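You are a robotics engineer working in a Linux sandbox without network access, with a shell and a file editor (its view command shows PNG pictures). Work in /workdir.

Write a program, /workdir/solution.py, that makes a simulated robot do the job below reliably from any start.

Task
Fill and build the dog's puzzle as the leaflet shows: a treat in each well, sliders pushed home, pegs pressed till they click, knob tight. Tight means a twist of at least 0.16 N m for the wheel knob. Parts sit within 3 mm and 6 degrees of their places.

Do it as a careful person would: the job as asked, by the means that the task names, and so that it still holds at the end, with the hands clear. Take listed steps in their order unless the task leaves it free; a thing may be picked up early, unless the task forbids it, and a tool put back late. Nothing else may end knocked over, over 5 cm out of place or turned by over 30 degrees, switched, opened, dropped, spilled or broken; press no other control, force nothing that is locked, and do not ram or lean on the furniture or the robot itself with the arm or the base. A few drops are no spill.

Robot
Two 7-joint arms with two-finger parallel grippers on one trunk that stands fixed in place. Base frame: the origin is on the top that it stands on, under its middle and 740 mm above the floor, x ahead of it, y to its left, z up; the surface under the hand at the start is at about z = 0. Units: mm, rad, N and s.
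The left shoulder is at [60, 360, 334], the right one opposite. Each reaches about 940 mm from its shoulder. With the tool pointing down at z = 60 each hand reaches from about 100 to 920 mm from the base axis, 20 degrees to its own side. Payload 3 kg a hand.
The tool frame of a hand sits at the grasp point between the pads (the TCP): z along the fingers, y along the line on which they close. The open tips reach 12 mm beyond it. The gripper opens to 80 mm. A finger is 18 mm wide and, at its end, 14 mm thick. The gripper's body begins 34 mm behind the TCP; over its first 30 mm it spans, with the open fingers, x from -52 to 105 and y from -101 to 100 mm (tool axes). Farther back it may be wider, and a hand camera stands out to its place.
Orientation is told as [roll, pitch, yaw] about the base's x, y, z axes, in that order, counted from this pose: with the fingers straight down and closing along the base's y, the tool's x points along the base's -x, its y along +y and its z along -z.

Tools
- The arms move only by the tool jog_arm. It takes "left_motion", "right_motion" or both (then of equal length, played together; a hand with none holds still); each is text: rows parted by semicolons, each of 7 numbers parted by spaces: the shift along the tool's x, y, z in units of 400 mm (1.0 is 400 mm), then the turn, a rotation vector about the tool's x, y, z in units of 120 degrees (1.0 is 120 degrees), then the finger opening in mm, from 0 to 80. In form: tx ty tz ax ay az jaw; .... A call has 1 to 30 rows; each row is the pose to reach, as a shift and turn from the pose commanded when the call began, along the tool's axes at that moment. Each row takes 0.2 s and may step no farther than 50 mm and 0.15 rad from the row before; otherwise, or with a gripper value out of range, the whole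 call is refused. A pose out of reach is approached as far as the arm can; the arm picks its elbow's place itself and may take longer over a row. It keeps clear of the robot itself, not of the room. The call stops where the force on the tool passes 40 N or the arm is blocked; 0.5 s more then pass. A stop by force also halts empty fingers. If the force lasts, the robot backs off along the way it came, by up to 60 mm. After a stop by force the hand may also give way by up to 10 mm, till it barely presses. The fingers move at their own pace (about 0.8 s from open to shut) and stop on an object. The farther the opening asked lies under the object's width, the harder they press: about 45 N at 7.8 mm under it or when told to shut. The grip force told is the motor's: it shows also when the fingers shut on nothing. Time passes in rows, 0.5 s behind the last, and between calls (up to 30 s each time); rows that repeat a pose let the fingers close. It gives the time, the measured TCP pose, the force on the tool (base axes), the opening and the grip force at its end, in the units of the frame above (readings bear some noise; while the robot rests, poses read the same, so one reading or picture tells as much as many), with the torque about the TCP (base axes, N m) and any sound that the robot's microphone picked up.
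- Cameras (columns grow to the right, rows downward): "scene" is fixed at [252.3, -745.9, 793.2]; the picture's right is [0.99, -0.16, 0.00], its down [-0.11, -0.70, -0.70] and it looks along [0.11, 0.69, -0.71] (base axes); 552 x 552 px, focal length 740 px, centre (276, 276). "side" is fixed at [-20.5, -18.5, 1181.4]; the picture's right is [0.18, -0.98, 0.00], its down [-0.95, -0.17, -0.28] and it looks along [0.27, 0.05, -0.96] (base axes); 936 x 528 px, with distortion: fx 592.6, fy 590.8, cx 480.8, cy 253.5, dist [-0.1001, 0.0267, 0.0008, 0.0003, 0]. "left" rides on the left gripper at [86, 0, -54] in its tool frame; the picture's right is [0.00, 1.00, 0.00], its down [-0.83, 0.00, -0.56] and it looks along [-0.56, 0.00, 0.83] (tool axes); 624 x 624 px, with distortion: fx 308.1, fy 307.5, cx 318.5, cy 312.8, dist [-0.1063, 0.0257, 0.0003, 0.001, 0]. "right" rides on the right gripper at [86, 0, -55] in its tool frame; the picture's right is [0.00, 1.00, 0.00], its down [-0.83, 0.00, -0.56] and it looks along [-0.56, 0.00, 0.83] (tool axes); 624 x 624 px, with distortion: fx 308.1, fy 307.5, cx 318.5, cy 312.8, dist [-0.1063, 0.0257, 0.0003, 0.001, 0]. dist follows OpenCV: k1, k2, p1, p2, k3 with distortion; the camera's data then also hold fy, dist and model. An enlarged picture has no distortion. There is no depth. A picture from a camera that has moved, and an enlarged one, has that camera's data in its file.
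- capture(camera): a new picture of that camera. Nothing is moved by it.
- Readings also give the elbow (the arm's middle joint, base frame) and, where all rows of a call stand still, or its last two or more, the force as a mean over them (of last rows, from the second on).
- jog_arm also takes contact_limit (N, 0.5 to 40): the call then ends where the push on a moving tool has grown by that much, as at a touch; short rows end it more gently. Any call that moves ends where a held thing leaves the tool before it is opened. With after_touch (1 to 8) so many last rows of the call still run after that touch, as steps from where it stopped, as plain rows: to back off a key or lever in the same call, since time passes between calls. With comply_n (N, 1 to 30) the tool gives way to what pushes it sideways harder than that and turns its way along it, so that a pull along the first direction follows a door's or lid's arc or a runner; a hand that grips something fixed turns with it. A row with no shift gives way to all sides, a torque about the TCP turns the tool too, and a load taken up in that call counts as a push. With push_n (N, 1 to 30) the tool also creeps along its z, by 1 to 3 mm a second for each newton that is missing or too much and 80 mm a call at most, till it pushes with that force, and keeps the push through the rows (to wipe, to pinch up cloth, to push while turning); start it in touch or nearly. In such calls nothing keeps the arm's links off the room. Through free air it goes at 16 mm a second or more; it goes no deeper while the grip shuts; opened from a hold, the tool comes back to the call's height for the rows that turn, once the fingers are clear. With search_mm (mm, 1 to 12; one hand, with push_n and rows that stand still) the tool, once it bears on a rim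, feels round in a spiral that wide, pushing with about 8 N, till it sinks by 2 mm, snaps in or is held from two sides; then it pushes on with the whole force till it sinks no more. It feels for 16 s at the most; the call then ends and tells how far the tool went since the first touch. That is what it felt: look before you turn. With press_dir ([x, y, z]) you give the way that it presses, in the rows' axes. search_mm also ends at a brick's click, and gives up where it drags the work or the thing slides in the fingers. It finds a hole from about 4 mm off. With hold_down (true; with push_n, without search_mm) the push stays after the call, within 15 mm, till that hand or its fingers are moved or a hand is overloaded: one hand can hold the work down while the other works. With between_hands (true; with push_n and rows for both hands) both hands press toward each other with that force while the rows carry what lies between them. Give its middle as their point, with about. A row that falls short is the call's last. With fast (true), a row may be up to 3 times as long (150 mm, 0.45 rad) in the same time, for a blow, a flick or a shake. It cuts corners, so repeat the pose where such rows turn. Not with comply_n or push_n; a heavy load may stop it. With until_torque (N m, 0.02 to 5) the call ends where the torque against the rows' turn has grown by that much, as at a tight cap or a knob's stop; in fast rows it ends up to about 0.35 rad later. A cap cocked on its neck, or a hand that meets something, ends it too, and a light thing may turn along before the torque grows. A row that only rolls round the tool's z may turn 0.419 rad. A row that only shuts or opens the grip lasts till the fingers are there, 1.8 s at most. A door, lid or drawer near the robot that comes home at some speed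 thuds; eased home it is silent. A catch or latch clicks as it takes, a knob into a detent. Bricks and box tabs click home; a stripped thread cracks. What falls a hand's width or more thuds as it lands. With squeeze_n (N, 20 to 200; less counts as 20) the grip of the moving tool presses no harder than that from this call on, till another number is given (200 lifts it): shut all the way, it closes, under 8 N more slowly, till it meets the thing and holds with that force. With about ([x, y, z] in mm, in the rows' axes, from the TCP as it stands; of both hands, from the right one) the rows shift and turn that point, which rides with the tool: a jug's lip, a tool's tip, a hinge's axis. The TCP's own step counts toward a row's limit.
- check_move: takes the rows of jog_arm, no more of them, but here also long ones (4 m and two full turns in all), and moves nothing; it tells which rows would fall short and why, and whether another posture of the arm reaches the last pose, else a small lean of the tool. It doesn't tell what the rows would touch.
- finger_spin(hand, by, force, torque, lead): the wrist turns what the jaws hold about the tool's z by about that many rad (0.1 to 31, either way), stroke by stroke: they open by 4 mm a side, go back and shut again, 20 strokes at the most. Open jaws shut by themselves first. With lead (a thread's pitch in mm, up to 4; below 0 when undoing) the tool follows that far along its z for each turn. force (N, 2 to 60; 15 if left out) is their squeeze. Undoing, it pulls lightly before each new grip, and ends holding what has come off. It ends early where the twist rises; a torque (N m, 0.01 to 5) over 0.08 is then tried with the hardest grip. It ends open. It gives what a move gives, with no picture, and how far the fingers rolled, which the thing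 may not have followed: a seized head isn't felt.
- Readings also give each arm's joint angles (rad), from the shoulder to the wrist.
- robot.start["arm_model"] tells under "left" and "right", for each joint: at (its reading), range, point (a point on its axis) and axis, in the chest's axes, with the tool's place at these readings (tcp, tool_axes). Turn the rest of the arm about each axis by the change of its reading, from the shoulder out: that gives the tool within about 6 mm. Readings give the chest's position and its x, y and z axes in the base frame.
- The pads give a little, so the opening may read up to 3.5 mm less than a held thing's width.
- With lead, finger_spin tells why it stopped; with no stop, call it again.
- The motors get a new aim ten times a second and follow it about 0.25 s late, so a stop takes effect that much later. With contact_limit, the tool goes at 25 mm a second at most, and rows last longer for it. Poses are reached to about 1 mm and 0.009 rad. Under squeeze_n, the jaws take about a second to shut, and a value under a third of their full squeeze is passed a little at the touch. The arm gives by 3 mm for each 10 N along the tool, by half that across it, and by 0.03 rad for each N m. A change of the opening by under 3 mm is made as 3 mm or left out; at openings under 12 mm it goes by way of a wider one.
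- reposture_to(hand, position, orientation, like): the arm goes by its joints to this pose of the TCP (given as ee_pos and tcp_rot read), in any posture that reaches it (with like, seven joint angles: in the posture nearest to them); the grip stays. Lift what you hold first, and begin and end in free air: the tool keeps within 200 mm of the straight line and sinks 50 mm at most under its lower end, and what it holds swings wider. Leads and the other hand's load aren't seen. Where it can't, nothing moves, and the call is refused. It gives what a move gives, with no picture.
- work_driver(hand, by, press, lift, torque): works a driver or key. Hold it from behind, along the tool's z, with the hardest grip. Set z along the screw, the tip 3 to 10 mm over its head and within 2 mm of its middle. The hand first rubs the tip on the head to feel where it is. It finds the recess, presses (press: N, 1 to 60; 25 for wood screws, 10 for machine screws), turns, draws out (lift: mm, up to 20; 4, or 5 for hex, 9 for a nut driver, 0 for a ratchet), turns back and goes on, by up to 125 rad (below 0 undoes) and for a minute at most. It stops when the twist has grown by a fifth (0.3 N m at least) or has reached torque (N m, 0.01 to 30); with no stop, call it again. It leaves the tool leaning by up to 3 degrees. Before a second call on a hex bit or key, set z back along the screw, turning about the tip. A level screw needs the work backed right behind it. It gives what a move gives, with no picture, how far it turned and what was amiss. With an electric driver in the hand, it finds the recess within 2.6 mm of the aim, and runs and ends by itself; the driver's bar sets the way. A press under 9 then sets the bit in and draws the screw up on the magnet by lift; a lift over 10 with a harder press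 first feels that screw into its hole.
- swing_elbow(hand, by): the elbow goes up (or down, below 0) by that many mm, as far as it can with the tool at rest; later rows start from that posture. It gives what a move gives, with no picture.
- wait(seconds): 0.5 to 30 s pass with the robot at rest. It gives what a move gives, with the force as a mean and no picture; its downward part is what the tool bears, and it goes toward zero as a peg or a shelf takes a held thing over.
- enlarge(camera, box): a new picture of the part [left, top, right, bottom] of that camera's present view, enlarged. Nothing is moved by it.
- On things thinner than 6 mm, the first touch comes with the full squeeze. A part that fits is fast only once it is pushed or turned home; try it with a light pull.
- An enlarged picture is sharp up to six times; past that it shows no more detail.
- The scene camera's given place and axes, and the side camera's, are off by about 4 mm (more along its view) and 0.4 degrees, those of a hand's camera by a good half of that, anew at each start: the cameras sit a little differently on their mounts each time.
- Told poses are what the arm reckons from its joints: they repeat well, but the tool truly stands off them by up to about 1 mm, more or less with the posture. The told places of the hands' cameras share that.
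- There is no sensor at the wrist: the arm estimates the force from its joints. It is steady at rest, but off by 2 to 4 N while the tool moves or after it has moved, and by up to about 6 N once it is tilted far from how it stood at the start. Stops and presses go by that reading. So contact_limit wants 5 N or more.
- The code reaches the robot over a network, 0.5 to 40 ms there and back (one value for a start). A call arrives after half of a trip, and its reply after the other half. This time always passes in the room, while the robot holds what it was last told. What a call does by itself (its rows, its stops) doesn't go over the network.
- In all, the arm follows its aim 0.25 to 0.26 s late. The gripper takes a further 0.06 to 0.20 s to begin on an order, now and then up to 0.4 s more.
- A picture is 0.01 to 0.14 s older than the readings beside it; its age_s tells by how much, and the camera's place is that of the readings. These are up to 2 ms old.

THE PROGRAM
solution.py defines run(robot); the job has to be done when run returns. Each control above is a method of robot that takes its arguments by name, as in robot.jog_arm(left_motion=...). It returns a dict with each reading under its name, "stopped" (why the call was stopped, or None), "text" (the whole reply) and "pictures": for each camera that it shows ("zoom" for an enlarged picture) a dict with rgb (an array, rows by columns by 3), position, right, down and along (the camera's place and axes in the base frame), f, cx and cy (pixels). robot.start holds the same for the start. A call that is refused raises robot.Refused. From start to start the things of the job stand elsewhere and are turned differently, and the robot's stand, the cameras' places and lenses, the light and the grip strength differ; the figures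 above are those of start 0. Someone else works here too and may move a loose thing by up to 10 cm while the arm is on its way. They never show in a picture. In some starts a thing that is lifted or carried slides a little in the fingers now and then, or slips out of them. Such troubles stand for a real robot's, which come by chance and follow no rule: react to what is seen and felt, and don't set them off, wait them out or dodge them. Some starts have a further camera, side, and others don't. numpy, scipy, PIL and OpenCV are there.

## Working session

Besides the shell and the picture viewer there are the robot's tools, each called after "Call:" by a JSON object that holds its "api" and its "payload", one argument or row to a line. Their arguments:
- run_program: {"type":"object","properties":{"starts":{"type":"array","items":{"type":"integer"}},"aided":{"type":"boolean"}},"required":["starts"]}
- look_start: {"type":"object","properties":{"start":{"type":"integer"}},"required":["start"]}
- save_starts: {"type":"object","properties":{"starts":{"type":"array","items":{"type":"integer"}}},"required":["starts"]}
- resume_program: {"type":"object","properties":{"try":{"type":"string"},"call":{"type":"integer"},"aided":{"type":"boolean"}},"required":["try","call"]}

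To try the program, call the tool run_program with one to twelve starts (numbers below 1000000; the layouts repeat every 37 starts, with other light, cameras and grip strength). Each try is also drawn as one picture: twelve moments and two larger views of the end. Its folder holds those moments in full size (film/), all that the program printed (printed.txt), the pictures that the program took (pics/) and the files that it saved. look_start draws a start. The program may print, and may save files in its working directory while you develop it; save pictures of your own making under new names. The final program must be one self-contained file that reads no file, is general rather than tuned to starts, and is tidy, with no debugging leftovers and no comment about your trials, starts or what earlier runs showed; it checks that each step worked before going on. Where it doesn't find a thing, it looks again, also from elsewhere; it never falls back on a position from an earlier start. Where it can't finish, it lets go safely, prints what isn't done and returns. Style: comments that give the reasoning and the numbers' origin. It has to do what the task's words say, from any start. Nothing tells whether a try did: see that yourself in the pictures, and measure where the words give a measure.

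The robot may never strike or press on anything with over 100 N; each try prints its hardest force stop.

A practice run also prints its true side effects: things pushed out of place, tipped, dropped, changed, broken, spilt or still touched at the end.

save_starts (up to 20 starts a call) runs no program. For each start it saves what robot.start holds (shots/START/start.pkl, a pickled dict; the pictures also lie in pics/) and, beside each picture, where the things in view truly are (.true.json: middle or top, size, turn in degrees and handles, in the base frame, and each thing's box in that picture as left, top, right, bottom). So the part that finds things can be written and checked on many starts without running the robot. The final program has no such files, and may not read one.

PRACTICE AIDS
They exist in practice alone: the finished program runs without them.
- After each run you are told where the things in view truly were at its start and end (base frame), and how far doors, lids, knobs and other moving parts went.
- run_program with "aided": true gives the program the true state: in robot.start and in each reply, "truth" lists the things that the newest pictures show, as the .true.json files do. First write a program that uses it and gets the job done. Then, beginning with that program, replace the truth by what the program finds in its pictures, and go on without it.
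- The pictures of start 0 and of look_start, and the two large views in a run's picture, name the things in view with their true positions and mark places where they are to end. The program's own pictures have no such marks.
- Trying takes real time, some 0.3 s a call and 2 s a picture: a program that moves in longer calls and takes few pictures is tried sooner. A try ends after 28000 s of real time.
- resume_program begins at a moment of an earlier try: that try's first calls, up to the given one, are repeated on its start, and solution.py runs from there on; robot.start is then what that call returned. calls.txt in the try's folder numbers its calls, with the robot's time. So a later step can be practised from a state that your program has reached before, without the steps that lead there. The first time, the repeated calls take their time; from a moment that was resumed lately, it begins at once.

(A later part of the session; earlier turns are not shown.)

```bash
cd /workdir; cat src/a_head.py src/b_motion.py
```

```text
"""Fills and builds the dog's treat puzzle in the order of its leaflet.

Units are mm, rad, N and s. Things are found with the two hand cameras only, since the fixed
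cameras stand too far off for fits of a millimetre and the side camera may be missing.
"""
import contextlib
import math
import re
from dataclasses import dataclass, replace

import cv2
import numpy as np
from scipy import ndimage
from scipy.spatial.transform import Rotation

UP = np.array([0.0, 0.0, 1.0])


class Trouble(Exception):
    """A step did not go as planned; the caller looks again and tries anew."""


class Impasse(Trouble):
    """No stance is left that an arm reaches from its present posture."""


class Misfit(Trouble):
    """A hand holds its load in a way that won't do; it has to be set down and taken again."""


# ---------------------------------------------------------------------------------------------
# Small geometry
# ---------------------------------------------------------------------------------------------

FINGERS_DOWN = np.diag([-1.0, 1.0, -1.0])  # the tool's axes at roll = pitch = yaw = 0


def turn(rotvec):
    return Rotation.from_rotvec(rotvec).as_matrix()


def rotvec_of(matrix):
    return Rotation.from_matrix(matrix).as_rotvec()


def angle_between(axes, other):
    return np.linalg.norm(rotvec_of(axes.T @ other))


def turn_z(angle):
    c, s = math.cos(angle), math.sin(angle)
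    return np.array([[c, -s, 0.0], [s, c, 0.0], [0.0, 0.0, 1.0]])


def attitude(yaw, lean=0.0):
    """Tool axes with the closing line level. A lean above 0 raises the camera's side."""
    c, s = math.cos(lean), math.sin(lean)
    return turn_z(yaw) @ np.array([[c, 0.0, s], [0.0, 1.0, 0.0], [-s, 0.0, c]]) @ FINGERS_DOWN


def yaw_and_lean(axes):
    yaw = math.atan2(-axes[0, 1], axes[1, 1])
    along = turn_z(-yaw) @ axes[:, 2]
    return yaw, math.atan2(-along[0], -along[2])


def wrap(angle, period=2 * math.pi):
    return (angle + period / 2) % period - period / 2


def unit(vector):
    return np.asarray(vector, float) / np.linalg.norm(vector)


def level(angle):
    """The level direction at this angle from the base's x."""
    return np.array([math.cos(angle), math.sin(angle), 0.0])


def heading(vector):
    return math.atan2(vector[1], vector[0])


def apart(a, b):
    """Distance as seen from above."""
    return math.hypot(a[0] - b[0], a[1] - b[1])


# ---------------------------------------------------------------------------------------------
# The arms
# ---------------------------------------------------------------------------------------------

WRIST = 207.0  # from the TCP back to the wrist, by the arm model
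OUT_OF_REACH = "out of reach"


class Chain:
    """One arm's kinematics, from robot.start["arm_model"], for many poses at a time."""

    def __init__(self, model, chest):
        self.at = np.array(model["at"])
        self.limits = np.array(model["range"])
        self.points = np.array(model["point"]) + chest
        self.axes = np.array([unit(axis) for axis in model["axis"]])
        self.tcp = np.array(model["tcp"]) + chest
        self.tool = Rotation.from_matrix(np.array(model["tool_axes"]).T).as_matrix()
        self.shoulder = self.points[1]
        self.sense = np.sign(self.axes[0, 2])  # the two arms count their roll joints oppositely

    def forward(self, joints):
        """TCP, tool axes, and a point on and the direction of each joint's axis."""
        count = len(joints)
        spin, shift = np.tile(np.eye(3), (count, 1, 1)), np.zeros((count, 3))
        points, axes = np.zeros((count, 7, 3)), np.zeros((count, 7, 3))
        for i in range(7):
            points[:, i] = spin @ self.points[i] + shift
            axes[:, i] = spin @ self.axes[i]
            spin = spin @ turn(np.outer(joints[:, i] - self.at[i], self.axes[i]))
            shift = points[:, i] - spin @ self.points[i]
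        return spin @ self.tcp + shift, spin @ self.tool, points, axes

    def solve(self, positions, axes):
        """Elbow-up joints for these poses, and how far they stay from the limits (rad).

        The third joint is held at 0, which keeps the elbow at its highest. A pose that is
        not reached gets a margin of -1.
        """
        positions, axes = np.reshape(positions, (-1, 3)), np.reshape(axes, (-1, 3, 3))
        wrists = positions - WRIST * axes[:, :, 2]
        bearing = np.arctan2(wrists[:, 1] - self.shoulder[1], wrists[:, 0] - self.shoulder[0])
        yaws = np.arctan2(-axes[:, 0, 1], axes[:, 1, 1])
        middle = self.limits[6].mean()
        joints = np.tile([0.0, 0.2, 0.0, 2.2, 0.0, 0.8, 0.0], (len(positions), 1))
        joints[:, 0] = self.sense * bearing
        joints[:, 6] = wrap(self.sense * (bearing - yaws) - middle) + middle
        free = [0, 1, 3, 4, 5, 6]
        for _ in range(14):
            tcp, tool, points, lines = self.forward(joints)
            miss = np.hstack([(positions - tcp) / 300, rotvec_of(axes @ tool.transpose(0, 2, 1))])
            jacobian = np.concatenate([np.cross(lines, tcp[:, None] - points) / 300, lines], 2)
            jacobian = jacobian[:, free]
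            normal = jacobian @ jacobian.transpose(0, 2, 1) + 1e-3 * np.eye(6)
            step = np.linalg.solve(normal, jacobian @ miss[:, :, None])[:, :, 0]
            joints[:, free] += step / np.maximum(1, np.abs(step).max(1) / 0.5)[:, None]
        margin = np.minimum(joints - self.limits[:, 0], self.limits[:, 1] - joints).min(1)
        # An elbow under 0.55 rad is close to stretched (0.47), where the arm turns sluggish.
        margin = np.minimum(margin, joints[:, 3] - 0.55)
        return joints, np.where(np.linalg.norm(miss, axis=1) < 0.004, margin, -1.0)

    def strain(self, joints):
        """How likely the robot is to balk at these postures: 0 for easy ones, about 1 for bad.

        The bounds are where check_move begins to object: the wrist close to the mast or to the
        other arm's shoulder, bent across the forearm, or rolled far round while it reaches over
        to the other side, where the robot swings the elbow into the mast to spare the last joint.
        """
        tcp, _, points, _ = self.forward(joints)
        arm = np.stack([points[:, [3, 5]].mean(1), points[:, 5], points[:, 6], tcp], 1)[..., :2]
        mast = np.linalg.norm(arm, axis=2).min(1)
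        other = np.linalg.norm(arm[:, 1:3] - self.shoulder[:2] * [1, -1], axis=2).min(1)
        across = np.interp(joints[:, 0], (0.3, 0.8), (0, 1))
        return (np.interp(mast, (60, 130), (1, 0)) + np.interp(other, (195, 245), (1, 0))
                + np.interp(abs(joints[:, 4]), (1.0, 2.0), (0, 0.6))
                + np.interp(joints[:, 6], (-2.6, -1.9), (1, 0)) * across)


class Arm:
    """Moves one hand to poses in the base frame and keeps track of what it was told."""

    def __init__(self, link, name):
        self.link, self.name = link, name
        start = link.robot.start
        self.chain = Chain(start["arm_model"][name], np.array(start["chest position"]))
        self.jaw = float(np.clip(self.gap, 0, 80))
        self.aim, self.aim_axes = self.position, self.axes
        self.unsure = False

    def read(self, key):
        return self.link.readings[f"{self.name}_{key}"]

    @property
    def position(self):
        return np.array(self.read("ee_pos"), float)

    @property
    def axes(self):
        return Rotation.from_euler("xyz", self.read("tcp_rot")).as_matrix() @ FINGERS_DOWN

    @property
    def gap(self):
        return self.read("finger_gap")

    @property
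    def force(self):
        return np.array(self.read("contact_force"), float)

    @property
    def joints(self):
        return np.array(self.read("joint angles"), float)

    @property
    def twist(self):
        """How far the shoulder or the wrist is turned out of the posture that plans assume."""
        return max(abs(self.joints[2]), abs(self.joints[4]) - 0.8)

    def rows(self, poses):
        """The poses as text. check_move needs the turns to run on past half a turn, unwrapped."""
        lines, last = [], np.zeros(3)
        for position, axes, jaw in poses:
            shift = self.aim_axes.T @ (position - self.aim) / 400
            swing = rotvec_of(self.aim_axes.T @ axes)
            if np.linalg.norm(swing - last) > math.pi:
                swing -= 2 * math.pi * unit(swing)
            last = swing
            row = (*shift, *swing / math.radians(120), jaw)
            lines.append(" ".join(f"{value:.6f}" for value in row))
        return {f"{self.name}_motion": "; ".join(lines)}

    def track(self, share=1.0):
        """Rows count from the commanded pose, which isn't told: estimate it from readings."""
        self.aim = self.aim + share * (self.position - self.aim)
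        self.aim_axes = turn(share * rotvec_of(self.axes @ self.aim_axes.T)) @ self.aim_axes

    def call(self, tool, **arguments):
        """A tool that moves this hand by itself."""
        reply = self.link.call(tool, hand=self.name, **arguments)
        self.track()
        self.unsure = True
        return reply

    def play(self, poses, touching=False, **options):
        """Runs the poses as rows. The reply's "stopped" also tells if the arm fell short."""
        for first in range(0, len(poses), 30):
            part = poses[first:first + 30]
            reply = dict(self.link.call("jog_arm", **self.rows(part), **options))
            self.aim, self.aim_axes, self.jaw = part[-1]
            missed = (np.linalg.norm(self.position - self.aim) > 1.5
                      or angle_between(self.axes, self.aim_axes) > 0.03)
            if missed and OUT_OF_REACH in reply["text"]:
                reply["stopped"] = reply["stopped"] or OUT_OF_REACH
            if reply["stopped"] or "push_n" in options or "comply_n" in options:
                self.track()
                self.unsure = True
            elif not touching:
                # In free air a reading scatters by about 0.4 mm round the commanded pose.
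                strayed = np.linalg.norm(self.position - self.aim) > 1.2
                self.track(1.0 if self.unsure or strayed else 0.3)
                self.unsure = False
            if reply["stopped"]:
                break
        return reply

    def straight(self, position=None, axes=None, jaw=None, step=40.0, swing=0.14):
        """Poses along a straight line from the aim, in steps of at most step and swing."""
        position = self.aim if position is None else np.asarray(position, float)
        spin = np.zeros(3) if axes is None else rotvec_of(axes @ self.aim_axes.T)
        jaw = self.jaw if jaw is None else jaw
        shift = position - self.aim
        count = max(1, math.ceil(max(np.linalg.norm(shift) / step, np.linalg.norm(spin) / swing)))
        return [(self.aim + shift * k / count, turn(spin * k / count) @ self.aim_axes, jaw)
                for k in range(1, count + 1)]

    def go(self, position=None, axes=None, jaw=None, step=40.0, hold=0, **options):
        poses = self.straight(position, axes, jaw, step)
        return self.play(poses + poses[-1:] * hold, **options)

    def polar(self, position, axes, joints):
        """A pose as the wrist's radius and bearing from the shoulder, height, roll and lean."""
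        yaw, lean = yaw_and_lean(axes)
        away = position - WRIST * axes[:, 2] - self.chain.shoulder
        roll = -self.chain.sense * joints[6]  # roughly; it tells which way round the wrist is
        return np.array([math.hypot(away[0], away[1]), heading(away), position[2],
                         roll + wrap(yaw - heading(away) - roll), lean])

    def pose_at(self, polar):
        radius, bearing, height, roll, lean = polar
        axes = attitude(bearing + roll, lean)
        position = self.chain.shoulder + radius * level(bearing) + WRIST * axes[:, 2]
        position[2] = height
        return position, axes

    def corners(self, goal, height, inset):
        """The corners of a way to the goal: up, round the shoulder at this height, and down.

        Going round the shoulder keeps the wrist within its turn and the elbow from folding
        shut, which it does with the wrist nearer than about 320 mm. The inset (rad) swings the
        corners forward, away from the mast, and stands the tool upright between them.
        """
        ends = [self.polar(self.aim, self.aim_axes, self.joints),
                self.polar(goal.middle, goal.axes, self.chain.solve(goal.middle, goal.axes)[0][0])]
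        vias = [end.copy() for end in ends if height]
        for via in vias:
            via[0], via[2] = np.clip(via[0], 340, 770), max(via[2], height)
            if inset:
                via[1], via[4] = via[1] - np.clip(via[1], -inset, inset), 0
        return [ends[0], *vias, ends[1]]

    def route(self, corners, pace):
        """Poses through the corners; pace is the share of the longest fast rows."""
        poses = []
        if abs(self.aim_axes[2, 1]) > 0.03:  # the corners have the closing line level
            poses = [pose[:2] for pose in self.straight(*self.pose_at(corners[0]))]
        for a, b in zip(corners, corners[1:]):
            change = b - a
            angle = math.hypot(change[1] + change[3], change[4])
            swing = WRIST * math.hypot((change[1] + change[3]) * max(abs(a[4]), abs(b[4])),
                                       change[4])
            length = math.hypot(change[0], change[1] * max(a[0], b[0]), change[2]) + swing
            count = math.ceil(max(length / 150, angle / 0.45) / pace - 0.02)
            poses += [self.pose_at(a + change * k / count) for k in range(1, count + 1)]
        return poses or [self.pose_at(corners[-1])]

    def falls_short(self, poses):
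        """Whether check_move, which also knows the robot's own body, objects to these poses."""
        picks = np.unique(np.linspace(0, len(poses) - 1, 30).astype(int))
        reply = self.link.robot.check_move(**self.rows([poses[k] for k in picks]))
        return "fall short" in reply["text"]

    def raise_elbow(self):
        """The elbow drifts sideways over many moves; it is put back up before it gets far."""
        joints, margin = self.chain.solve(self.position, self.axes)
        if margin[0] > 0.03:
            elbows = self.chain.forward(np.array([joints[0], self.joints]))[2][:, 3]
            if np.linalg.norm(elbows[0] - elbows[1]) > 110:
                self.call("swing_elbow", by=float(elbows[0][2] - elbows[1][2]))

    def untwist(self):
        """Goes by the joints into the elbow-up posture, high over the table and straight ahead.

        The robot refuses to change its posture by much at once, so this takes small steps:
        first up, then round, then the wrist. The upper arm keeps a slant, as its roll can't be
        steered while it stands upright.
        """
        slant = math.copysign(0.35, self.joints[1])
        home = np.array([0, slant, 0, 1.5, 0, math.pi - 1.5 - slant, 0])
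        for group in ([1, 3], [0, 2], [4, 5, 6]):
            start, goal = self.joints, self.joints
            goal[group] = home[group]
            steps = np.linspace(start, goal, math.ceil(abs(goal - start).max() / 0.4) + 1)[1:]
            for joints, position, axes in zip(steps, *self.chain.forward(steps)[:2]):
                orientation = Rotation.from_matrix(axes @ FINGERS_DOWN).as_euler("xyz")
                with contextlib.suppress(self.link.robot.Refused):  # the next step may get through
                    self.call("reposture_to", position=position.tolist(),
                              orientation=orientation.tolist(), like=joints.tolist())


class Link:
    """The robot, with its latest readings."""

    def __init__(self, robot):
        self.robot = robot
        self.readings = dict(robot.start)

    def call(self, tool, **arguments):
        reply = getattr(self.robot, tool)(**arguments)
        self.readings.update(reply)
        return reply
```

```bash
cd /workdir; cat src/h_plan.py
```

```text
# ---------------------------------------------------------------------------------------------
# The hand, and choosing how it takes and puts a thing
# ---------------------------------------------------------------------------------------------

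def spread(low, high):
    """Values 6 mm apart at most, so that not even the post slips between a hand's points."""
    return np.linspace(low, high, math.ceil((high - low) / 6) + 1)


# Points on the gripper (tool axes), from its stated span and the heights at which it meets the
# table when leaning: palm, flanks, the box on its back, the camera with its stem, the wrist.
HAND_BODY = np.vstack([
    box(spread(-22, 22), spread(-101, 101), (-34,)),
    box((-28, 28), spread(-101, 101), (-48,)),
    box((-32, 32), spread(-101, 101)[::2], (-64, -100)),
    box(spread(-52, -32), spread(-50, 50), (-48,)),
    box((-52,), spread(-50, 50)[::2], (-64, -100)),
    box(spread(34, 70), (-9, 0, 9), (-68,)),
    *(box((x,), spread(-21, 21), (z,)) for x, z in
      ((73, -68), (79, -64), (85, -60), (91, -56), (98, -52), (105, -62), (112, -75))),
    *(circle(0, 0, z, radius)[0] for z, radius in ((-130, 55), (-180, 62), (-240, 62))),
])


def finger_points(width, opening):
    """Points all over where the fingers pass between this width and this opening."""
    ys = spread(width / 2, opening / 2 + 14)
    side = np.vstack([box(spread(-9, 9), ys, (12,)), box((-9, 9), ys, (6, 0, -9)),
                      *(box(spread(-11, 11), ys + out, (z,)) for z, out in ((-16, 7), (-25, 12)))])
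    return np.vstack([side, side * [1, -1, 1]])


class Hand(Arm):
    """An arm with its camera and what it holds."""

    def __init__(self, link, name):
        super().__init__(link, name)
        self.side = np.sign(self.chain.shoulder[1])
        self.seat = self.wood = None  # the camera's place on the tool, and its tone for the table
        self.load = None  # a Thing in the tool's frame
        self.width = 0.0  # of the load, where it is gripped
        self.parked = False

    @property
    def tool(self):
        return Pose(self.position, self.axes)

    @property
    def carried(self):
        return self.load.carried_by(self.tool)

    @property
    def eye(self):
        return self.tool.to_base(self.seat)

    def covers(self):
        return self.carried.bodies() if self.load else []

    def play(self, poses, touching=False, **options):
        reply = super().play(poses, touching, **options)
        if self.load and (self.gap < 5 or "left the tool" in reply["text"]):
            name, self.load = self.load.kind.name, None
            raise Trouble(f"the {name} slipped out of the fingers")
        return reply

    def spin(self, angle, torque):
        """Turns the knob along its thread. Gives the angle turned, and whether it got stiff."""
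        reply = self.call("finger_spin", by=angle, force=15, torque=torque,
                          lead=math.copysign(KNOB_PITCH, angle))
        self.jaw = min(80, self.gap)
        rolled = re.search(r"fingers rolled: (-?[\d.]+)", reply["text"])
        return float(rolled[1]) if rolled else 0.0, "twist" in (reply["stopped"] or "")

    def developed(self, picture):
        view = View(picture, self.tool, self.gap, self.seat)
        view.labels = label_materials(view, self.wood)
        return view

    def look(self, gauge=False):
        """A picture. One of the table, with the fingers wide open, can also gauge the camera."""
        picture = self.link.call("capture", camera=self.name)["pictures"][self.name]
        self.track()  # what is seen counts from the measured pose, and so must the next move
        if gauge:
            self.seat = camera_seat(View(picture, self.tool, self.gap))
            self.wood = wood_tone(View(picture, self.tool, self.gap, self.seat))
        return self.developed(picture)

    def zoom(self, view, point, shape):
        """An enlarged picture round a point of a view just taken, with room for a shape."""
        size = min(view.free.shape)
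        reach = np.linalg.norm(shape.hull, axis=1).max() + 18
        half = int(np.clip(reach * view.scale(point), size / 12, size / 2))  # sharp up to 6 times
        u, v = np.clip(view.project(point), half, size - half).astype(int).tolist()
        reply = self.link.call("enlarge", camera=self.name,
                               box=[u - half, v - half, u + half, v + half])
        return self.developed(reply["pictures"]["zoom"])


MARGINS = (2, 4, 8, 15)  # sideways room round the hand; things are located to about 1 mm
MARGIN_COSTS = np.array([1.5, 0.6, 0.2, 0.0])[:, None]


class Relief:
    """The height of whatever stands at each millimetre of the table, widened by each margin."""

    def __init__(self, bodies):
        heights = np.zeros([int(count * CELL) for count in MAP.shape[:2]], np.uint8)
        for body in sorted(bodies, key=lambda body: body[:, 2].max()):
            outline = cv2.convexHull(np.rint(body[:, 1::-1] - CORNER[::-1]).astype(np.int32))
            cv2.fillConvexPoly(heights, outline, min(math.ceil(body[:, 2].max() - 0.1), 255))
        self.maps = []
        for growth in np.diff([0, *MARGINS]):
            disc = cv2.getStructuringElement(cv2.MORPH_ELLIPSE, (2 * int(growth) + 1,) * 2)
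            heights = cv2.dilate(heights, disc)
            self.maps.append(heights)

    def lowest(self, positions, axes, points):
        """For each margin and tool pose, the TCP height at which these points would touch."""
        offsets = np.einsum("nij,mj->inm", axes, points, optimize=True)
        rows, columns = (np.clip(offsets[k] + positions[:, k, None] - CORNER[k] + 0.5, 0, size - 1)
                         .astype(np.int32) for k, size in enumerate(self.maps[0].shape))
        return np.array([(heights[rows, columns] - offsets[2]).max(1) for heights in self.maps])


@dataclass
class Stance:
    """A hand's pose at the work. It gets there straight down from a height, with a first look."""
    hand: Hand
    tool: Pose
    hover: float
    width: float
    roll: float  # the last joint's angle
    cost: float
    onward: tuple = ()  # poses that the hand has to reach from there

    @property
    def above(self):
        return Pose(np.array([*self.tool.middle[:2], self.hover]), self.tool.axes)

    @property
    def effort(self):
        """A small charge for the time to get there, which also keeps a plan from wavering."""
        turned = abs(self.roll - self.hand.joints[6])
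        return 0.5 if self.hand.parked else 0.1 * turned + 0.15 * (not self.is_near())

    def is_near(self):
        """Whether the hand is above it already, within 15 mm and 0.15 rad."""
        return (apart(self.hand.position, self.tool.middle) < 15
                and abs(self.hand.position[2] - self.hover) < 30
                and angle_between(self.hand.axes, self.tool.axes) < 0.15)


def handiest(stances):
    return min(stances, key=lambda stance: stance.cost + stance.effort, default=None)


@dataclass
class Goal:
    """Where a thing is to be let go."""
    foot: np.ndarray
    yaw: float = None  # None for any
    tilt: float = 0.0
    heading: float = None  # of the axis of a thing that lies; None for any
    slack: float = 0.5  # how much higher it may be let go
    slop: float = 0.0  # how far askew (rad) it may be let go
    give: float = 0.06  # how much more, should it have turned in the fingers
    leans: tuple = (-0.9, 1.1)
    either_end: bool = False  # whether it may also stand on its head


@dataclass
class Plan:
    """How a thing is taken, for its goal or for a stopover."""
    cost: float
    grip: Stance
    stop: Goal = None
    square: bool = True  # whether the pads meet it squarely, at a width that is known


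APPROACH, RELEASE = 10.0, 7.0  # how much wider than the thing the fingers stand open
YAWS = np.radians(np.arange(0, 360, 15))
# Past these leans the camera or the box on the gripper's back would touch the table first.
GRIP_LEANS = np.radians([0, 15, 30, 42, 50, 55, -15, -28])


class Planner:
    """Weighs the ways to move one thing: with room, little lean and joints off their limits."""

    def __init__(self, scene, hands, refused, without):
        self.scene, self.hands, self.refused = scene, hands, refused
        self.relief = Relief(scene.bodies(without))

    def stances(self, hand, positions, axes, width, opening, slack, load=None):
        """Stances for the tool poses that work, each raised by up to its slack; else None."""
        positions, axes = np.array(positions, float), np.array(axes)
        lowest = np.maximum(
            self.relief.lowest(positions, axes, finger_points(width, opening)) + 1.4,
            self.relief.lowest(positions, axes, HAND_BODY) + 2 + np.array(MARGINS)[:, None] / 4)
        rises = np.maximum(0, lowest - positions[:, 2])
        costs = np.where(rises <= slack, MARGIN_COSTS + 0.1 * rises, np.inf)
        positions[:, 2] += np.take_along_axis(rises, costs.argmin(0)[None], 0)[0]
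        # From 60 mm up the work lies in the middle of the picture, clear of the fingers.
        hovers = np.maximum(positions[:, 2] + 60, np.minimum(lowest[2], 120) + 15)
        if load:
            hanging = self.relief.lowest(positions, axes, np.vstack(load.bodies())[::4])
            hovers = np.maximum(hovers, hanging[-1] + 15)
        found = [None] * len(positions)
        chosen = np.flatnonzero(np.isfinite(costs.min(0)))
        if len(chosen):
            above = np.column_stack([positions[chosen, :2], hovers[chosen]])
            joints, margins = hand.chain.solve(np.vstack([positions[chosen], above]),
                                               np.tile(axes[chosen], (2, 1, 1)))
            strains = hand.chain.strain(joints).reshape(2, -1).max(0)
            margins = margins.reshape(2, -1).min(0)
            for k, roll, margin, strain in zip(chosen, joints[:, 6], margins, strains):
                tool = Pose(positions[k], axes[k])
                if margin > 0.06 and not self.was_refused(hand, tool):
                    cost = (costs[:, k].min() + abs(yaw_and_lean(axes[k])[1])
                            + 4 * max(0, 0.3 - margin) + 1.5 * strain)
                    found[k] = Stance(hand, tool, hovers[k], width, roll, cost)
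        return found

    def was_refused(self, hand, tool):
        return any(old.hand is hand and apart(old.tool.middle, tool.middle) < 25
                   and np.trace(old.tool.axes.T @ tool.axes) > 2.9  # within 0.3 rad
                   for old in self.refused)

    def grips(self, thing):
        """All ways to grip a thing square to its axis, the best first."""
        kind, pose = thing.kind, thing.pose
        axis, height = pose.axes[:, 2], kind.grip
        if len(kind.widths) > 1:
            lines = [([heading(line)], width) for line, width in zip(pose.axes.T, kind.widths)
                     if abs(line[2]) < 0.1]
        else:
            upright = abs(axis[2]) > 0.99
            lines = [(YAWS[:12] if upright else [heading(np.cross(UP, axis))], kind.widths[0])]
        if axis[2] < -0.9:  # on its head
            axis, height = -axis, min(height, 14)
        contact = pose.middle + (height - kind.shape.height / 2) * axis
        found = []
        for headings, width in lines:
            axes = np.array([attitude(line + quarter, lean) for line in headings
                             for quarter in (-math.pi / 2, math.pi / 2) for lean in GRIP_LEANS])
            # The pads bear 6 mm from their tips. Where a corner would reach farther towards
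            # the thing's foot, onto a disc or a shoulder, the grip moves up by as much.
            reach = -6 * axes[:, :, 2] @ axis + 9 * abs(axes[:, :, 0] @ axis)
            positions = contact - 6 * axes[:, :, 2] + np.maximum(0, reach - 6)[:, None] * axis
            tips = positions[:, 2] + 12 * axes[:, 2, 2] - 9 * abs(axes[:, 2, 0])
            slack = np.maximum(0, contact[2] - 3 - tips)
            for hand in self.hands:
                found += filter(None, self.stances(hand, positions, axes, width, width + APPROACH,
                                                   slack))
        for stance in found:
            stance.cost += stance.effort
        return sorted(found, key=lambda stance: stance.cost)

    def puts(self, hand, load, width, goal, eased=False):
        """All ways to let go of a load at the goal. The hand's lean sets the load's tilt.

        Grips are chosen by the strict terms, so the eased ones leave room for how they turn out.
        """
        axis = load.pose.axes[:, 2]
        slant = math.atan2(-axis[0], -axis[2])  # from upright, with the fingers straight down
        give, leans = goal.give * eased, np.array(goal.leans) * (1 + 0.1 * eased)
        tilts = (0, math.pi) if goal.either_end else (goal.tilt, -goal.tilt)
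        ways = {(wrap(tilt - slant), np.clip(wrap(tilt - slant) + askew, *leans))
                for tilt in tilts for askew in (0, -give, give)}
        found = []
        for wanted, lean in sorted(ways):
            if abs(wanted - lean) > goal.slop + give + 1e-6:
                continue
            yaws = YAWS
            if goal.yaw is not None:
                own = heading(attitude(0, lean) @ load.pose.axes[:, 0])
                yaws = goal.yaw - own + np.arange(0, 6.2, load.kind.period)
            elif goal.heading is not None:
                yaws = [goal.heading - heading(attitude(0, lean) @ axis)]
            axes = [attitude(yaw, lean) for yaw in yaws]
            positions = [load.kind.resting(goal.foot, tool @ load.pose.axes, goal.foot[2]).middle
                         - tool @ load.pose.middle for tool in axes]
            for stance in filter(None, self.stances(hand, positions, axes, width, width + RELEASE,
                                                    goal.slack + eased, load)):
                stance.cost += 3 * abs(wanted - lean)
                found.append(stance)
        return found

    def pairs(self, thing, grips, goal, every=False):
        """Grips and puts that go together, as (cost, grip, put, load), the best first."""
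        found, known, bound = [], {}, math.inf
        for grip in grips:
            if grip.cost > bound and not every:
                break
            load = Thing(thing.kind, thing.pose.seen_from(grip.tool))
            key = (grip.hand.name, *load.pose.middle.round(), *load.pose.axes[:, 2].round(2),
                   *(load.pose.axes[:, 0].round(2) if thing.kind.period else ()))
            if key not in known:
                known[key] = self.puts(grip.hand, load, grip.width, goal)
            for put in known[key]:
                found.append((grip.cost + put.cost + 0.05 * abs(put.roll - grip.roll), grip, put,
                              load))
                bound = min(bound, found[-1][0])
        return sorted(found, key=lambda pair: pair[0])

    def spots(self, kind, near):
        """Free places on the table to put a thing down between two grips, the best first."""
        heights = self.relief.maps[0][::int(CELL), ::int(CELL)]
        room, headroom = (CELL * ndimage.distance_transform_edt(free) for free in
                          ((heights == 0) & (self.scene.table > 0), heights < 45))
        room -= kind.shape.radius
        costs = np.linalg.norm(MAP - near * [1, 1, 0], axis=2) - 5 * np.minimum(room, 80)
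        costs -= 5 * np.minimum(headroom, 130)  # the gripper's body has to fit, any way round
        for hand in self.hands:  # both hands should reach it, fingers down
            radius = np.linalg.norm((MAP - hand.chain.shoulder)[..., :2], axis=2)
            costs += 3 * np.maximum(0, abs(radius - 550) - 190)
        costs += 3 * np.maximum(0, 250 - MAP[..., 0])  # nearer in, the mast cramps the arms
        costs[(room < 25) | (MAP[..., 0] < 150)] = np.inf
        for _ in range(12):
            if np.isinf(costs.min()):
                return
            place = MAP[np.unravel_index(costs.argmin(), costs.shape)]
            yield place
            costs[np.linalg.norm(MAP - place, axis=2) < 70] = np.inf

    def stopovers(self, kind, tilt, near):
        """Goals on the table: upright, where the kind stands safely, or lying if it lies now."""
        for place in self.spots(kind, near):
            goal = Goal(place + 0.5 * UP, slack=3, slop=0.1, give=0.1, leans=(-0.5, 0.9))
            if kind.name != "peg":
                # A treat tips back onto its foot from 53 degrees, a cone from 40.
                yield replace(goal, slop={TREAT: 0.6, CONE: 0.4}.get(kind.shape, goal.slop))
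            if kind.name == "peg" or (tilt > 1.3 and kind.lying):
                yield replace(goal, tilt=kind.lying, slop=0.25, leans=(-0.5, 0.95))

    def plan(self, thing, goal, direct_only=False):
        """The best plan to bring a thing to the goal, or None.

        Where no grip serves both ends, the thing is first put down where one does, turned as
        needed and within reach of the other hand.
        """
        grips = self.grips(thing)
        direct = self.pairs(thing, grips, goal)
        best = Plan(*direct[0][:2]) if direct else None
        if direct_only or not grips or (best and best.cost < 3.5):
            return best
        kind, nearer, tried = thing.kind, None, 0
        for stop in self.stopovers(kind, thing.pose.tilt, (thing.pose.middle + goal.foot) / 2):
            headings = set()
            for cost, grip, put, load in self.pairs(thing, grips, stop, every=stop.tilt > 0):
                axes = put.tool.axes @ load.pose.axes
                direction = round(heading(axes[:, 2]) / 0.26) if stop.tilt else 0
                if direction in headings or (best and cost + 1.5 > best.cost):
                    continue
                headings.add(direction)
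                axes = axes if stop.tilt else turn_z(heading(axes[:, 0]))
                onward = self.plan(Thing(kind, kind.resting(stop.foot, axes, 0)), goal, True)
                aimed = replace(stop, heading=heading(axes[:, 2])) if stop.tilt else stop
                if onward and (not best or cost + onward.cost + 1.5 < best.cost):
                    best = Plan(cost + onward.cost + 1.5, grip, aimed)
                elif not nearer and stop.tilt < thing.pose.tilt - 0.5:
                    nearer = Plan(cost, grip, aimed)  # a thing on its head takes two stopovers
            tried += bool(best)
            if tried >= 2:
                break
        return best or nearer

    def rescue(self, thing):
        """The plan to pinch a hemmed-in thing any way round and set it down in the open."""
        middle = np.array([*thing.pose.middle[:2], thing.foot + 15])  # tips 3 mm off the floor
        low = np.vstack([body[body[:, 2] < middle[2] + 10] for body in thing.bodies()]) - middle
        grips = []
        for yaw in YAWS + heading(thing.pose.axes[:, 2]):
            along, across = (low @ turn_z(yaw)).T[:2]
            # The pinch is safest where the two pads first touch at points that face each other.
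            one, other = (along[abs(across - end) < 0.7] for end in (across.min(), across.max()))
            skew = max(0, one.min() - other.max(), other.min() - one.max())
            # The pads are 18 mm wide, so they still hold when set 5 mm to one side.
            offsets = box((0, -5, 5), ((across.min() + across.max()) / 2,), (0,))
            for hand in self.hands:
                found = self.stances(hand, middle + offsets @ turn_z(-yaw), [attitude(yaw)] * 3,
                                     np.ptp(across), np.ptp(across) + APPROACH, 1.0)
                grips += [replace(stance, cost=stance.cost + stance.effort + skew / 8 + 0.3 * off)
                          for stance, off in zip(found, (0, 1, 1)) if stance]
        grips.sort(key=lambda stance: stance.cost)
        for place in self.spots(thing.kind, thing.pose.middle):
            stop = Goal(place + 0.5 * UP, slack=3, slop=math.pi, leans=(0, 0))
            for cost, grip, _, _ in self.pairs(thing, grips, stop):
                return Plan(cost, grip, stop, square=False)
        return None
```

```bash
cd /workdir; cat src/i_worker.py
```

```text
# ---------------------------------------------------------------------------------------------
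# Looking round, travelling, taking and setting down
# ---------------------------------------------------------------------------------------------

# TCP x, y (for the left hand), z and lean for looking over the table. A lean of 0.6 points the
# camera straight down. The first sees a whole half; the others see behind and between things.
LOOKOUTS = [(540, 370, 420, 0.45), (470, 600, 340, 0.5), (420, 0, 360, 0.35),
            (330, 620, 260, 0.75), (600, 150, 340, 0.3), (400, 60, 300, 0.75)]
# Heights to travel at, and insets (see Arm.corners). The knob's top is at 89, the leaflet's at 245.
AIRWAYS = [(0, 0), (90, 0), (130, 0), (180, 0), (130, 0.4), (260, 0), (260, 0.4), (330, 0.8)]
SURE, LIKELY = 0.45, 0.3  # a part in plain view scores over 0.5, a look-alike up to 0.4
GUARD = 8.0  # N; the force reading is off by up to 4 N while the tool moves


class Worker:
    """Both hands, what they have seen, and the moves that every step is made of."""

    def __init__(self, robot):
        self.link = Link(robot)
        self.hands = [Hand(self.link, name) for name in ("left", "right")]
        self.active = self.hands[0]  # one hand works at a time, while the other is parked
        self.scene = Scene()
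        self.refused = []  # stances that turned out not to work

    def planner(self, *without):
        return Planner(self.scene, self.hands, self.refused, without)

    # Travelling

    def ways(self, hand, goal, lowest):
        """The corners of the ways that clear everything, the lowest first, or of the least bad."""
        if self.scene.board is None:
            yield hand.corners(goal, AIRWAYS[-1][0], 0)
            return
        relief = Relief(self.scene.bodies())
        points = [HAND_BODY, finger_points(0, max(hand.gap, 40))]
        points = np.vstack(points + ([np.vstack(hand.load.bodies())[::4]] if hand.load else []))
        if apart(hand.aim, goal.middle) > 150:  # things may have been moved into a long way
            lowest = max(lowest, 130)
        best, least = None, math.inf
        for height, inset in dict.fromkeys((max(z, lowest), inset) for z, inset in AIRWAYS):
            corners = hand.corners(goal, height, inset)
            positions, axes = map(np.array, zip(*hand.route(corners, 0.15)))
            # Fast rows cut corners, so the way needs more headroom than its ends have.
            ends = np.minimum(*(np.linalg.norm(positions - end, axis=1)
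                                for end in (hand.aim, goal.middle)))
            lack = relief.lowest(positions, axes, points)[1] + np.minimum(ends / 3, 15)
            fault = max(0, (lack - positions[:, 2]).max())
            fault += 30 * (hand.chain.solve(positions[::3], axes[::3])[1].min() < 0)
            if fault < least:
                best, least = corners, fault
            if not fault:
                yield corners
        if least:
            yield best

    def course(self, hand, goal, jaw, lowest, then):
        """Rows to the goal, and whether the robot can run them and go on to the poses after."""
        for corners in self.ways(hand, goal, lowest):
            poses = [(*pose, jaw) for pose in hand.route(corners, 0.7)]
            if not hand.falls_short(poses + [(pose.middle, pose.axes, jaw) for pose in then]):
                return poses, True
        return poses, False

    def fly(self, hand, goal, jaw=None, lowest=0, then=(), insist=False):
        """Goes to a pose through free air. Tells whether the robot can."""
        hand.raise_elbow()
        jaw = hand.jaw if jaw is None else jaw
        poses, possible = self.course(hand, goal, jaw, lowest, then)
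        leaving = apart(hand.aim, goal.middle) > 100
        if (hand.twist > 0.7 and not possible) or (hand.twist > 1.5 and leaving):
            self.rise(hand, 200)
            hand.untwist()
            hand.parked = False
            poses, possible = self.course(hand, goal, jaw, lowest, then)
        if possible or insist:
            hand.parked = False
            stopped = hand.play(poses, fast=True)["stopped"]
            if stopped and not insist:
                raise Trouble(f"the {hand.name} hand was stopped on its way: {stopped}")
        return possible

    def park(self, hand):
        """Out to its own side and above the leaflet, clear of the other arm."""
        if not hand.parked:
            goal = Pose(*hand.pose_at((420, 0.9 * hand.side, 350, 0, 0)))
            self.fly(hand, goal, lowest=200, insist=True)
            hand.parked = np.linalg.norm(hand.position - goal.middle) < 100

    def travel(self, hand, goal, jaw=None, lowest=0, then=()):
        self.park(self.hands[hand is self.hands[0]])
        self.active = hand
        return self.fly(hand, goal, jaw, lowest, then)

    def approach(self, stance, jaw=None):
        """Goes to the height above a stance. One that doesn't get there isn't tried again."""
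        self.refused.append(stance)
        if not self.travel(stance.hand, stance.above, jaw, then=[stance.tool, *stance.onward]):
            return False
        self.refused.pop()
        return True

    def home_in(self, choose, look, jaw=None):
        """Goes above the chosen stance, looks and chooses anew, till the hand is above it already.

        Gives that stance, or None when there is none to choose.
        """
        looker = None
        for _ in range(30):
            stance = choose()
            if stance is None or (stance.hand is looker and stance.is_near()):
                return stance
            if self.approach(stance, jaw):
                looker = stance.hand if look(stance.hand) else None
                if not looker:
                    self.refused.append(stance)
        return None

    def rise(self, hand, height):
        if hand.aim[2] < height:
            hand.go([*hand.aim[:2], height], step=35)

    def lower(self, stance, clear):
        """Comes straight down into a stance, feeling its way below the clear height.

        Gives how far above it the hand stays. Guarded rows run at 25 mm/s, so with the arm's
        lag and give a touch ends below 35 N.
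        """
        hand, tool = stance.hand, stance.tool
        poses = hand.straight([*tool.middle[:2], hand.aim[2]], tool.axes)
        clear = np.clip(clear, tool.middle[2] + 5, hand.aim[2])
        heights = np.linspace(hand.aim[2], clear, math.ceil((hand.aim[2] - clear) / 25) + 1)
        poses += [(np.array([*tool.middle[:2], z]), tool.axes, hand.jaw) for z in heights[1:]]
        if hand.play(poses)["stopped"] or OUT_OF_REACH == hand.go(
                tool.middle, tool.axes, step=5, touching=True, contact_limit=GUARD)["stopped"]:
            self.refused.append(stance)
            raise Trouble(f"the {hand.name} hand can't come down there")
        return hand.position[2] - tool.middle[2]

    # Looking

    def lookout(self, hand, number, shift=0.0):
        x, y, z, lean = LOOKOUTS[number]
        goal = Pose(np.array([x - shift, hand.side * y, z]), attitude(0, lean))
        return self.travel(hand, goal, 80, lowest=min(z, 330))

    def viewpoint(self, point, unlike=()):
        """Brings a camera to look steeply down on a point, from close by and from a new side."""
        axes = [attitude(yaw, lean) for yaw in YAWS for lean in (0.3, 0.6)]

        def choose():
            planner, places = self.planner(), [point + 25 * UP] * len(axes)
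            return handiest(
                stance for hand in self.hands
                for stance in filter(None, planner.stances(hand, places, axes, 0, 50, 80))
                if all(apart(stance.above.to_base(hand.seat), eye) > 60 for eye in unlike))

        if not self.home_in(choose, lambda hand: True, jaw=50):
            raise Impasse("no hand gets a close view")
        return self.active

    def over_board(self, hand):
        """200 mm above the board a camera sees all of it."""
        away = self.scene.board.middle - hand.chain.shoulder
        radius = np.clip(math.hypot(*away[:2]), 380, 720)
        for shy in (0, 30, 60):  # a radius nearer the middle of the reach, should the arm balk
            goal = hand.pose_at((radius + np.sign(550 - radius) * shy, heading(away), 200, 0, 0))
            if self.travel(hand, Pose(*goal), None if hand.load else 80, lowest=200):
                break

    def get_bearings(self, attempt):
        """Gauges both cameras and finds the table, the board, the obstacles and the parts."""
        views = []
        for hand, number in zip([*self.hands, self.hands[1]], (0, 0, 2)):
            if not self.lookout(hand, number, shift=25.0 * (attempt % 4)):
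                raise Trouble(f"the {hand.name} hand doesn't get a view of the table")
            views.append(hand.look(gauge=number == 0))
        self.scene.find_table(views)
        self.scene.find_board(views)
        self.scene.find_fixtures(views)
        self.take_stock(self.active, views[-1])
        for hand in self.hands[::-1]:
            for number in (0, 1):
                if self.lookout(hand, number):
                    self.take_stock(hand, hand.look())

    def take_stock(self, hand, view, on_board=False, least=SURE):
        """Forgets what is gone from a view, and looks closely at what may be a missing part."""
        scene = self.scene
        scene.forget_gone(view)
        if on_board:
            scene.note_fallen_treats(view)
        for kind in KINDS.values():
            places = scene.sightings(view, kind, on_board) if scene.missing(kind) > 0 else []
            for place in places[:scene.missing(kind) + 2]:
                if scene.missing(kind) > 0:
                    thing = locate(hand.zoom(view, place, kind.shape), kind, place,
                                   scene.floors(place), least)
                    if thing and not scene.twin(thing):
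                        scene.loose.append(thing)

    def search(self, kind, thorough):
        """Looks from more and more places, and on the board too, till one more such part shows."""
        missing = self.scene.missing(kind)

        def shows_one(hand, least=SURE):
            self.take_stock(hand, hand.look(), True, least)
            return self.scene.missing(kind) < missing

        if shows_one(self.active):
            return
        self.over_board(self.active)
        with contextlib.suppress(Trouble):  # were it moved, its parts would pass for loose ones
            self.see_board(self.active)
        if shows_one(self.active):
            return
        rounds = [((0, 2, 1), SURE), ((3, 4, 5), SURE), ((0, 2), LIKELY)]
        for numbers, least in rounds if thorough else rounds[:1]:
            for hand in sorted(self.hands, key=lambda hand: hand.parked):
                if any(self.lookout(hand, number) and shows_one(hand, least) for number in numbers):
                    return

    def see_board(self, hand):
        """Measures the board with this hand's camera, which cancels most of the arm's error.

        Gives the view, or None if the hand had to go up to find the board again. A good fit
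        scores about 0.8; a weak one counts only if it confirms what is known.
        """
        scene, view = self.scene, hand.look()
        board, score = scene.fit_board([view], scene.board, hand.covers())
        change = board.seen_from(scene.board)
        confirms = np.linalg.norm(change.middle) < 2.5 and abs(change.yaw) < 0.02
        if score > (0.35 if confirms else 0.5):
            scene.board = board
            return view
        self.over_board(hand)
        scene.find_board([hand.look()], hand.covers())
        return None

    def see_load(self, hand, view):
        """Measures how the load sits, as it can slide and turn. Tells whether it was seen."""
        thing, y = hand.carried, hand.axes[:, 1]
        shape, zoom = thing.kind.shape, hand.zoom(view, thing.pose.middle, thing.kind.shape)
        # A treat is soft: it shows as thin as the pads stand apart, which give by 0.8 mm.
        thinner = max(0, 1 - (hand.gap + 0.8) / hand.width) if shape is TREAT else 0
        squash = np.eye(3) - thinner * np.outer(y, y)
        before = Pose(thing.pose.middle, squash @ thing.pose.axes)
        sight = unit(before.middle - view.camera.middle)
        across = shifts(2 * np.cross(y, sight), 0.4 * y)
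        pose, score = fit([zoom], shape, before, across, (3, 1.5))
        # Its depth and tilt hardly show, so they are changed only for a plainly better fit.
        deep = across + shifts(3 * sight)
        free = deep + swings(0.1 * y)
        trials = [(pose, deep), (pose, free)]
        if np.linalg.norm(pose.middle - before.middle) > 1.5 or score < 0.5:
            trials += [(before.moved(np.r_[-slide * UP, swing * y]), free)
                       for slide, swing in ((5, 0), (0, 0.3), (0, -0.3))]
        for start, freedom in trials:
            trial = fit([zoom], shape, start, freedom, (5, 1.5))
            pose, score = trial if trial[1] > score + 0.04 else (pose, score)
        if score > 0.25:
            axes = Rotation.from_matrix(np.linalg.solve(squash, pose.axes)).as_matrix()
            hand.load = Thing(thing.kind, Pose(pose.middle, axes).seen_from(hand.tool))
        return score > 0.25

    def see_again(self, hand, thing):
        view = hand.look()
        self.take_stock(hand, view)
        if thing in self.scene.loose:
            self.scene.loose.remove(thing)
            place = thing.pose.middle
            seen = locate(hand.zoom(view, place, thing.kind.shape), thing.kind, place,
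                          self.scene.floors(place), LIKELY, thing.pose)
            if seen and not self.scene.twin(seen):
                thing.pose = seen.pose
                self.scene.loose.append(thing)
                return
        raise Trouble(f"the {thing.kind.name} is no longer where it was seen")

    # Taking and setting down

    def take(self, thing, goal):
        """Picks a thing up for a goal. Gives the hand, and the stopover if one is needed."""
        looker = None  # the hand that has just had a close look at the thing
        for _ in range(30):
            planner = self.planner(thing)
            plan = planner.plan(thing, goal) or planner.rescue(thing)
            if not plan:
                if looker:
                    break
                looker = self.viewpoint(thing.pose.middle)
            elif plan.grip.hand is not looker or not plan.grip.is_near():
                if not self.approach(plan.grip, min(80, plan.grip.width + APPROACH)):
                    continue
                looker = plan.grip.hand
            else:
                self.grip(plan, thing)
                return looker, plan.stop
            self.see_again(looker, thing)
        raise Impasse(f"no hand can take the {thing.kind.name} where it lies")

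    def grip(self, plan, thing):
        stance, hand, name = plan.grip, plan.grip.hand, thing.kind.name
        hand.jaw = min(80, stance.width + APPROACH)
        short = self.lower(stance, thing.top + 20)
        self.scene.loose.remove(thing)
        if short > 2:
            self.refused.append(stance)
            raise Trouble(f"the fingers met something on their way down to the {name}")
        # A treat is food: it gets the lightest squeeze that there is.
        hand.go(jaw=0, touching=True, squeeze_n=20 if name == "treat" else 40)
        gap = hand.gap
        hand.width = max(gap, stance.width)
        # The pads give by up to 3.5 mm; any other opening means a miss or a wrong hold.
        if not (-4 < gap - stance.width < 1.5 if plan.square else gap > 10):
            self.refused.append(stance)
            self.let_go(hand, stance.hover)
            raise Trouble(f"the fingers stopped at {gap:.0f} mm, not on the {name}")
        middle = hand.tool.to_own(thing.pose.middle) * [1, 0, 1]  # closing has centred it
        hand.load = Thing(thing.kind, Pose(middle, stance.tool.axes.T @ thing.pose.axes))
        self.rise(hand, stance.hover + 10)

    def bring(self, hand, goal_now, on_board):
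        """Carries the load to above its goal and gives the stance to put it there."""
        name = hand.load.kind.name

        def choose():
            planner, terms = self.planner(), (hand, hand.load, hand.width, goal_now())
            return handiest(planner.puts(*terms) or planner.puts(*terms, eased=True))

        def look(_hand):
            view = self.see_board(hand) if on_board else hand.look()
            if view and not self.see_load(hand, view) and on_board:
                raise Misfit(f"the {name} is not made out between the fingers")
            return view

        put = self.home_in(choose, look)
        if not put:
            raise Misfit(f"the {name} can't be put there as it is held")
        return put

    def let_go(self, hand, hover):
        hand.load = None
        hand.go(jaw=min(80, hand.width + RELEASE), touching=True)
        self.rise(hand, hover)

    def set_down(self, hand, planned=None):
        """Puts the load on the table: at its planned stopover, else wherever and however it can."""
        kind = hand.load.kind
        stops = list(self.planner().stopovers(kind, math.pi, hand.position))
        stops += [replace(stop, slack=15, slop=math.pi, leans=(0, 0)) for stop in stops]
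        for stop in filter(None, [planned, *stops]):
            with contextlib.suppress(Misfit):
                put = self.bring(hand, lambda stop=stop: stop, on_board=False)
                break
        else:
            raise Trouble(f"there is no place to set the {kind.name} down")
        self.lower(put, put.tool.middle[2] + 15)
        pose = hand.carried.pose
        axes = pose.axes if stop.tilt else turn_z(pose.yaw if kind.period else 0)
        self.let_go(hand, put.hover)
        thing = Thing(kind, kind.resting(pose.middle, axes, 0))
        self.scene.loose.append(thing)
        self.see_again(hand, thing)
        return thing

    def recover(self):
        """After trouble, frees the hand at work and lifts it straight up out of harm's way."""
        hand = self.active
        hand.track()
        if not hand.load and hand.gap > hand.jaw + 5:
            hand.go(jaw=min(80, hand.gap + RELEASE), touching=True)
        self.rise(hand, 160)
```

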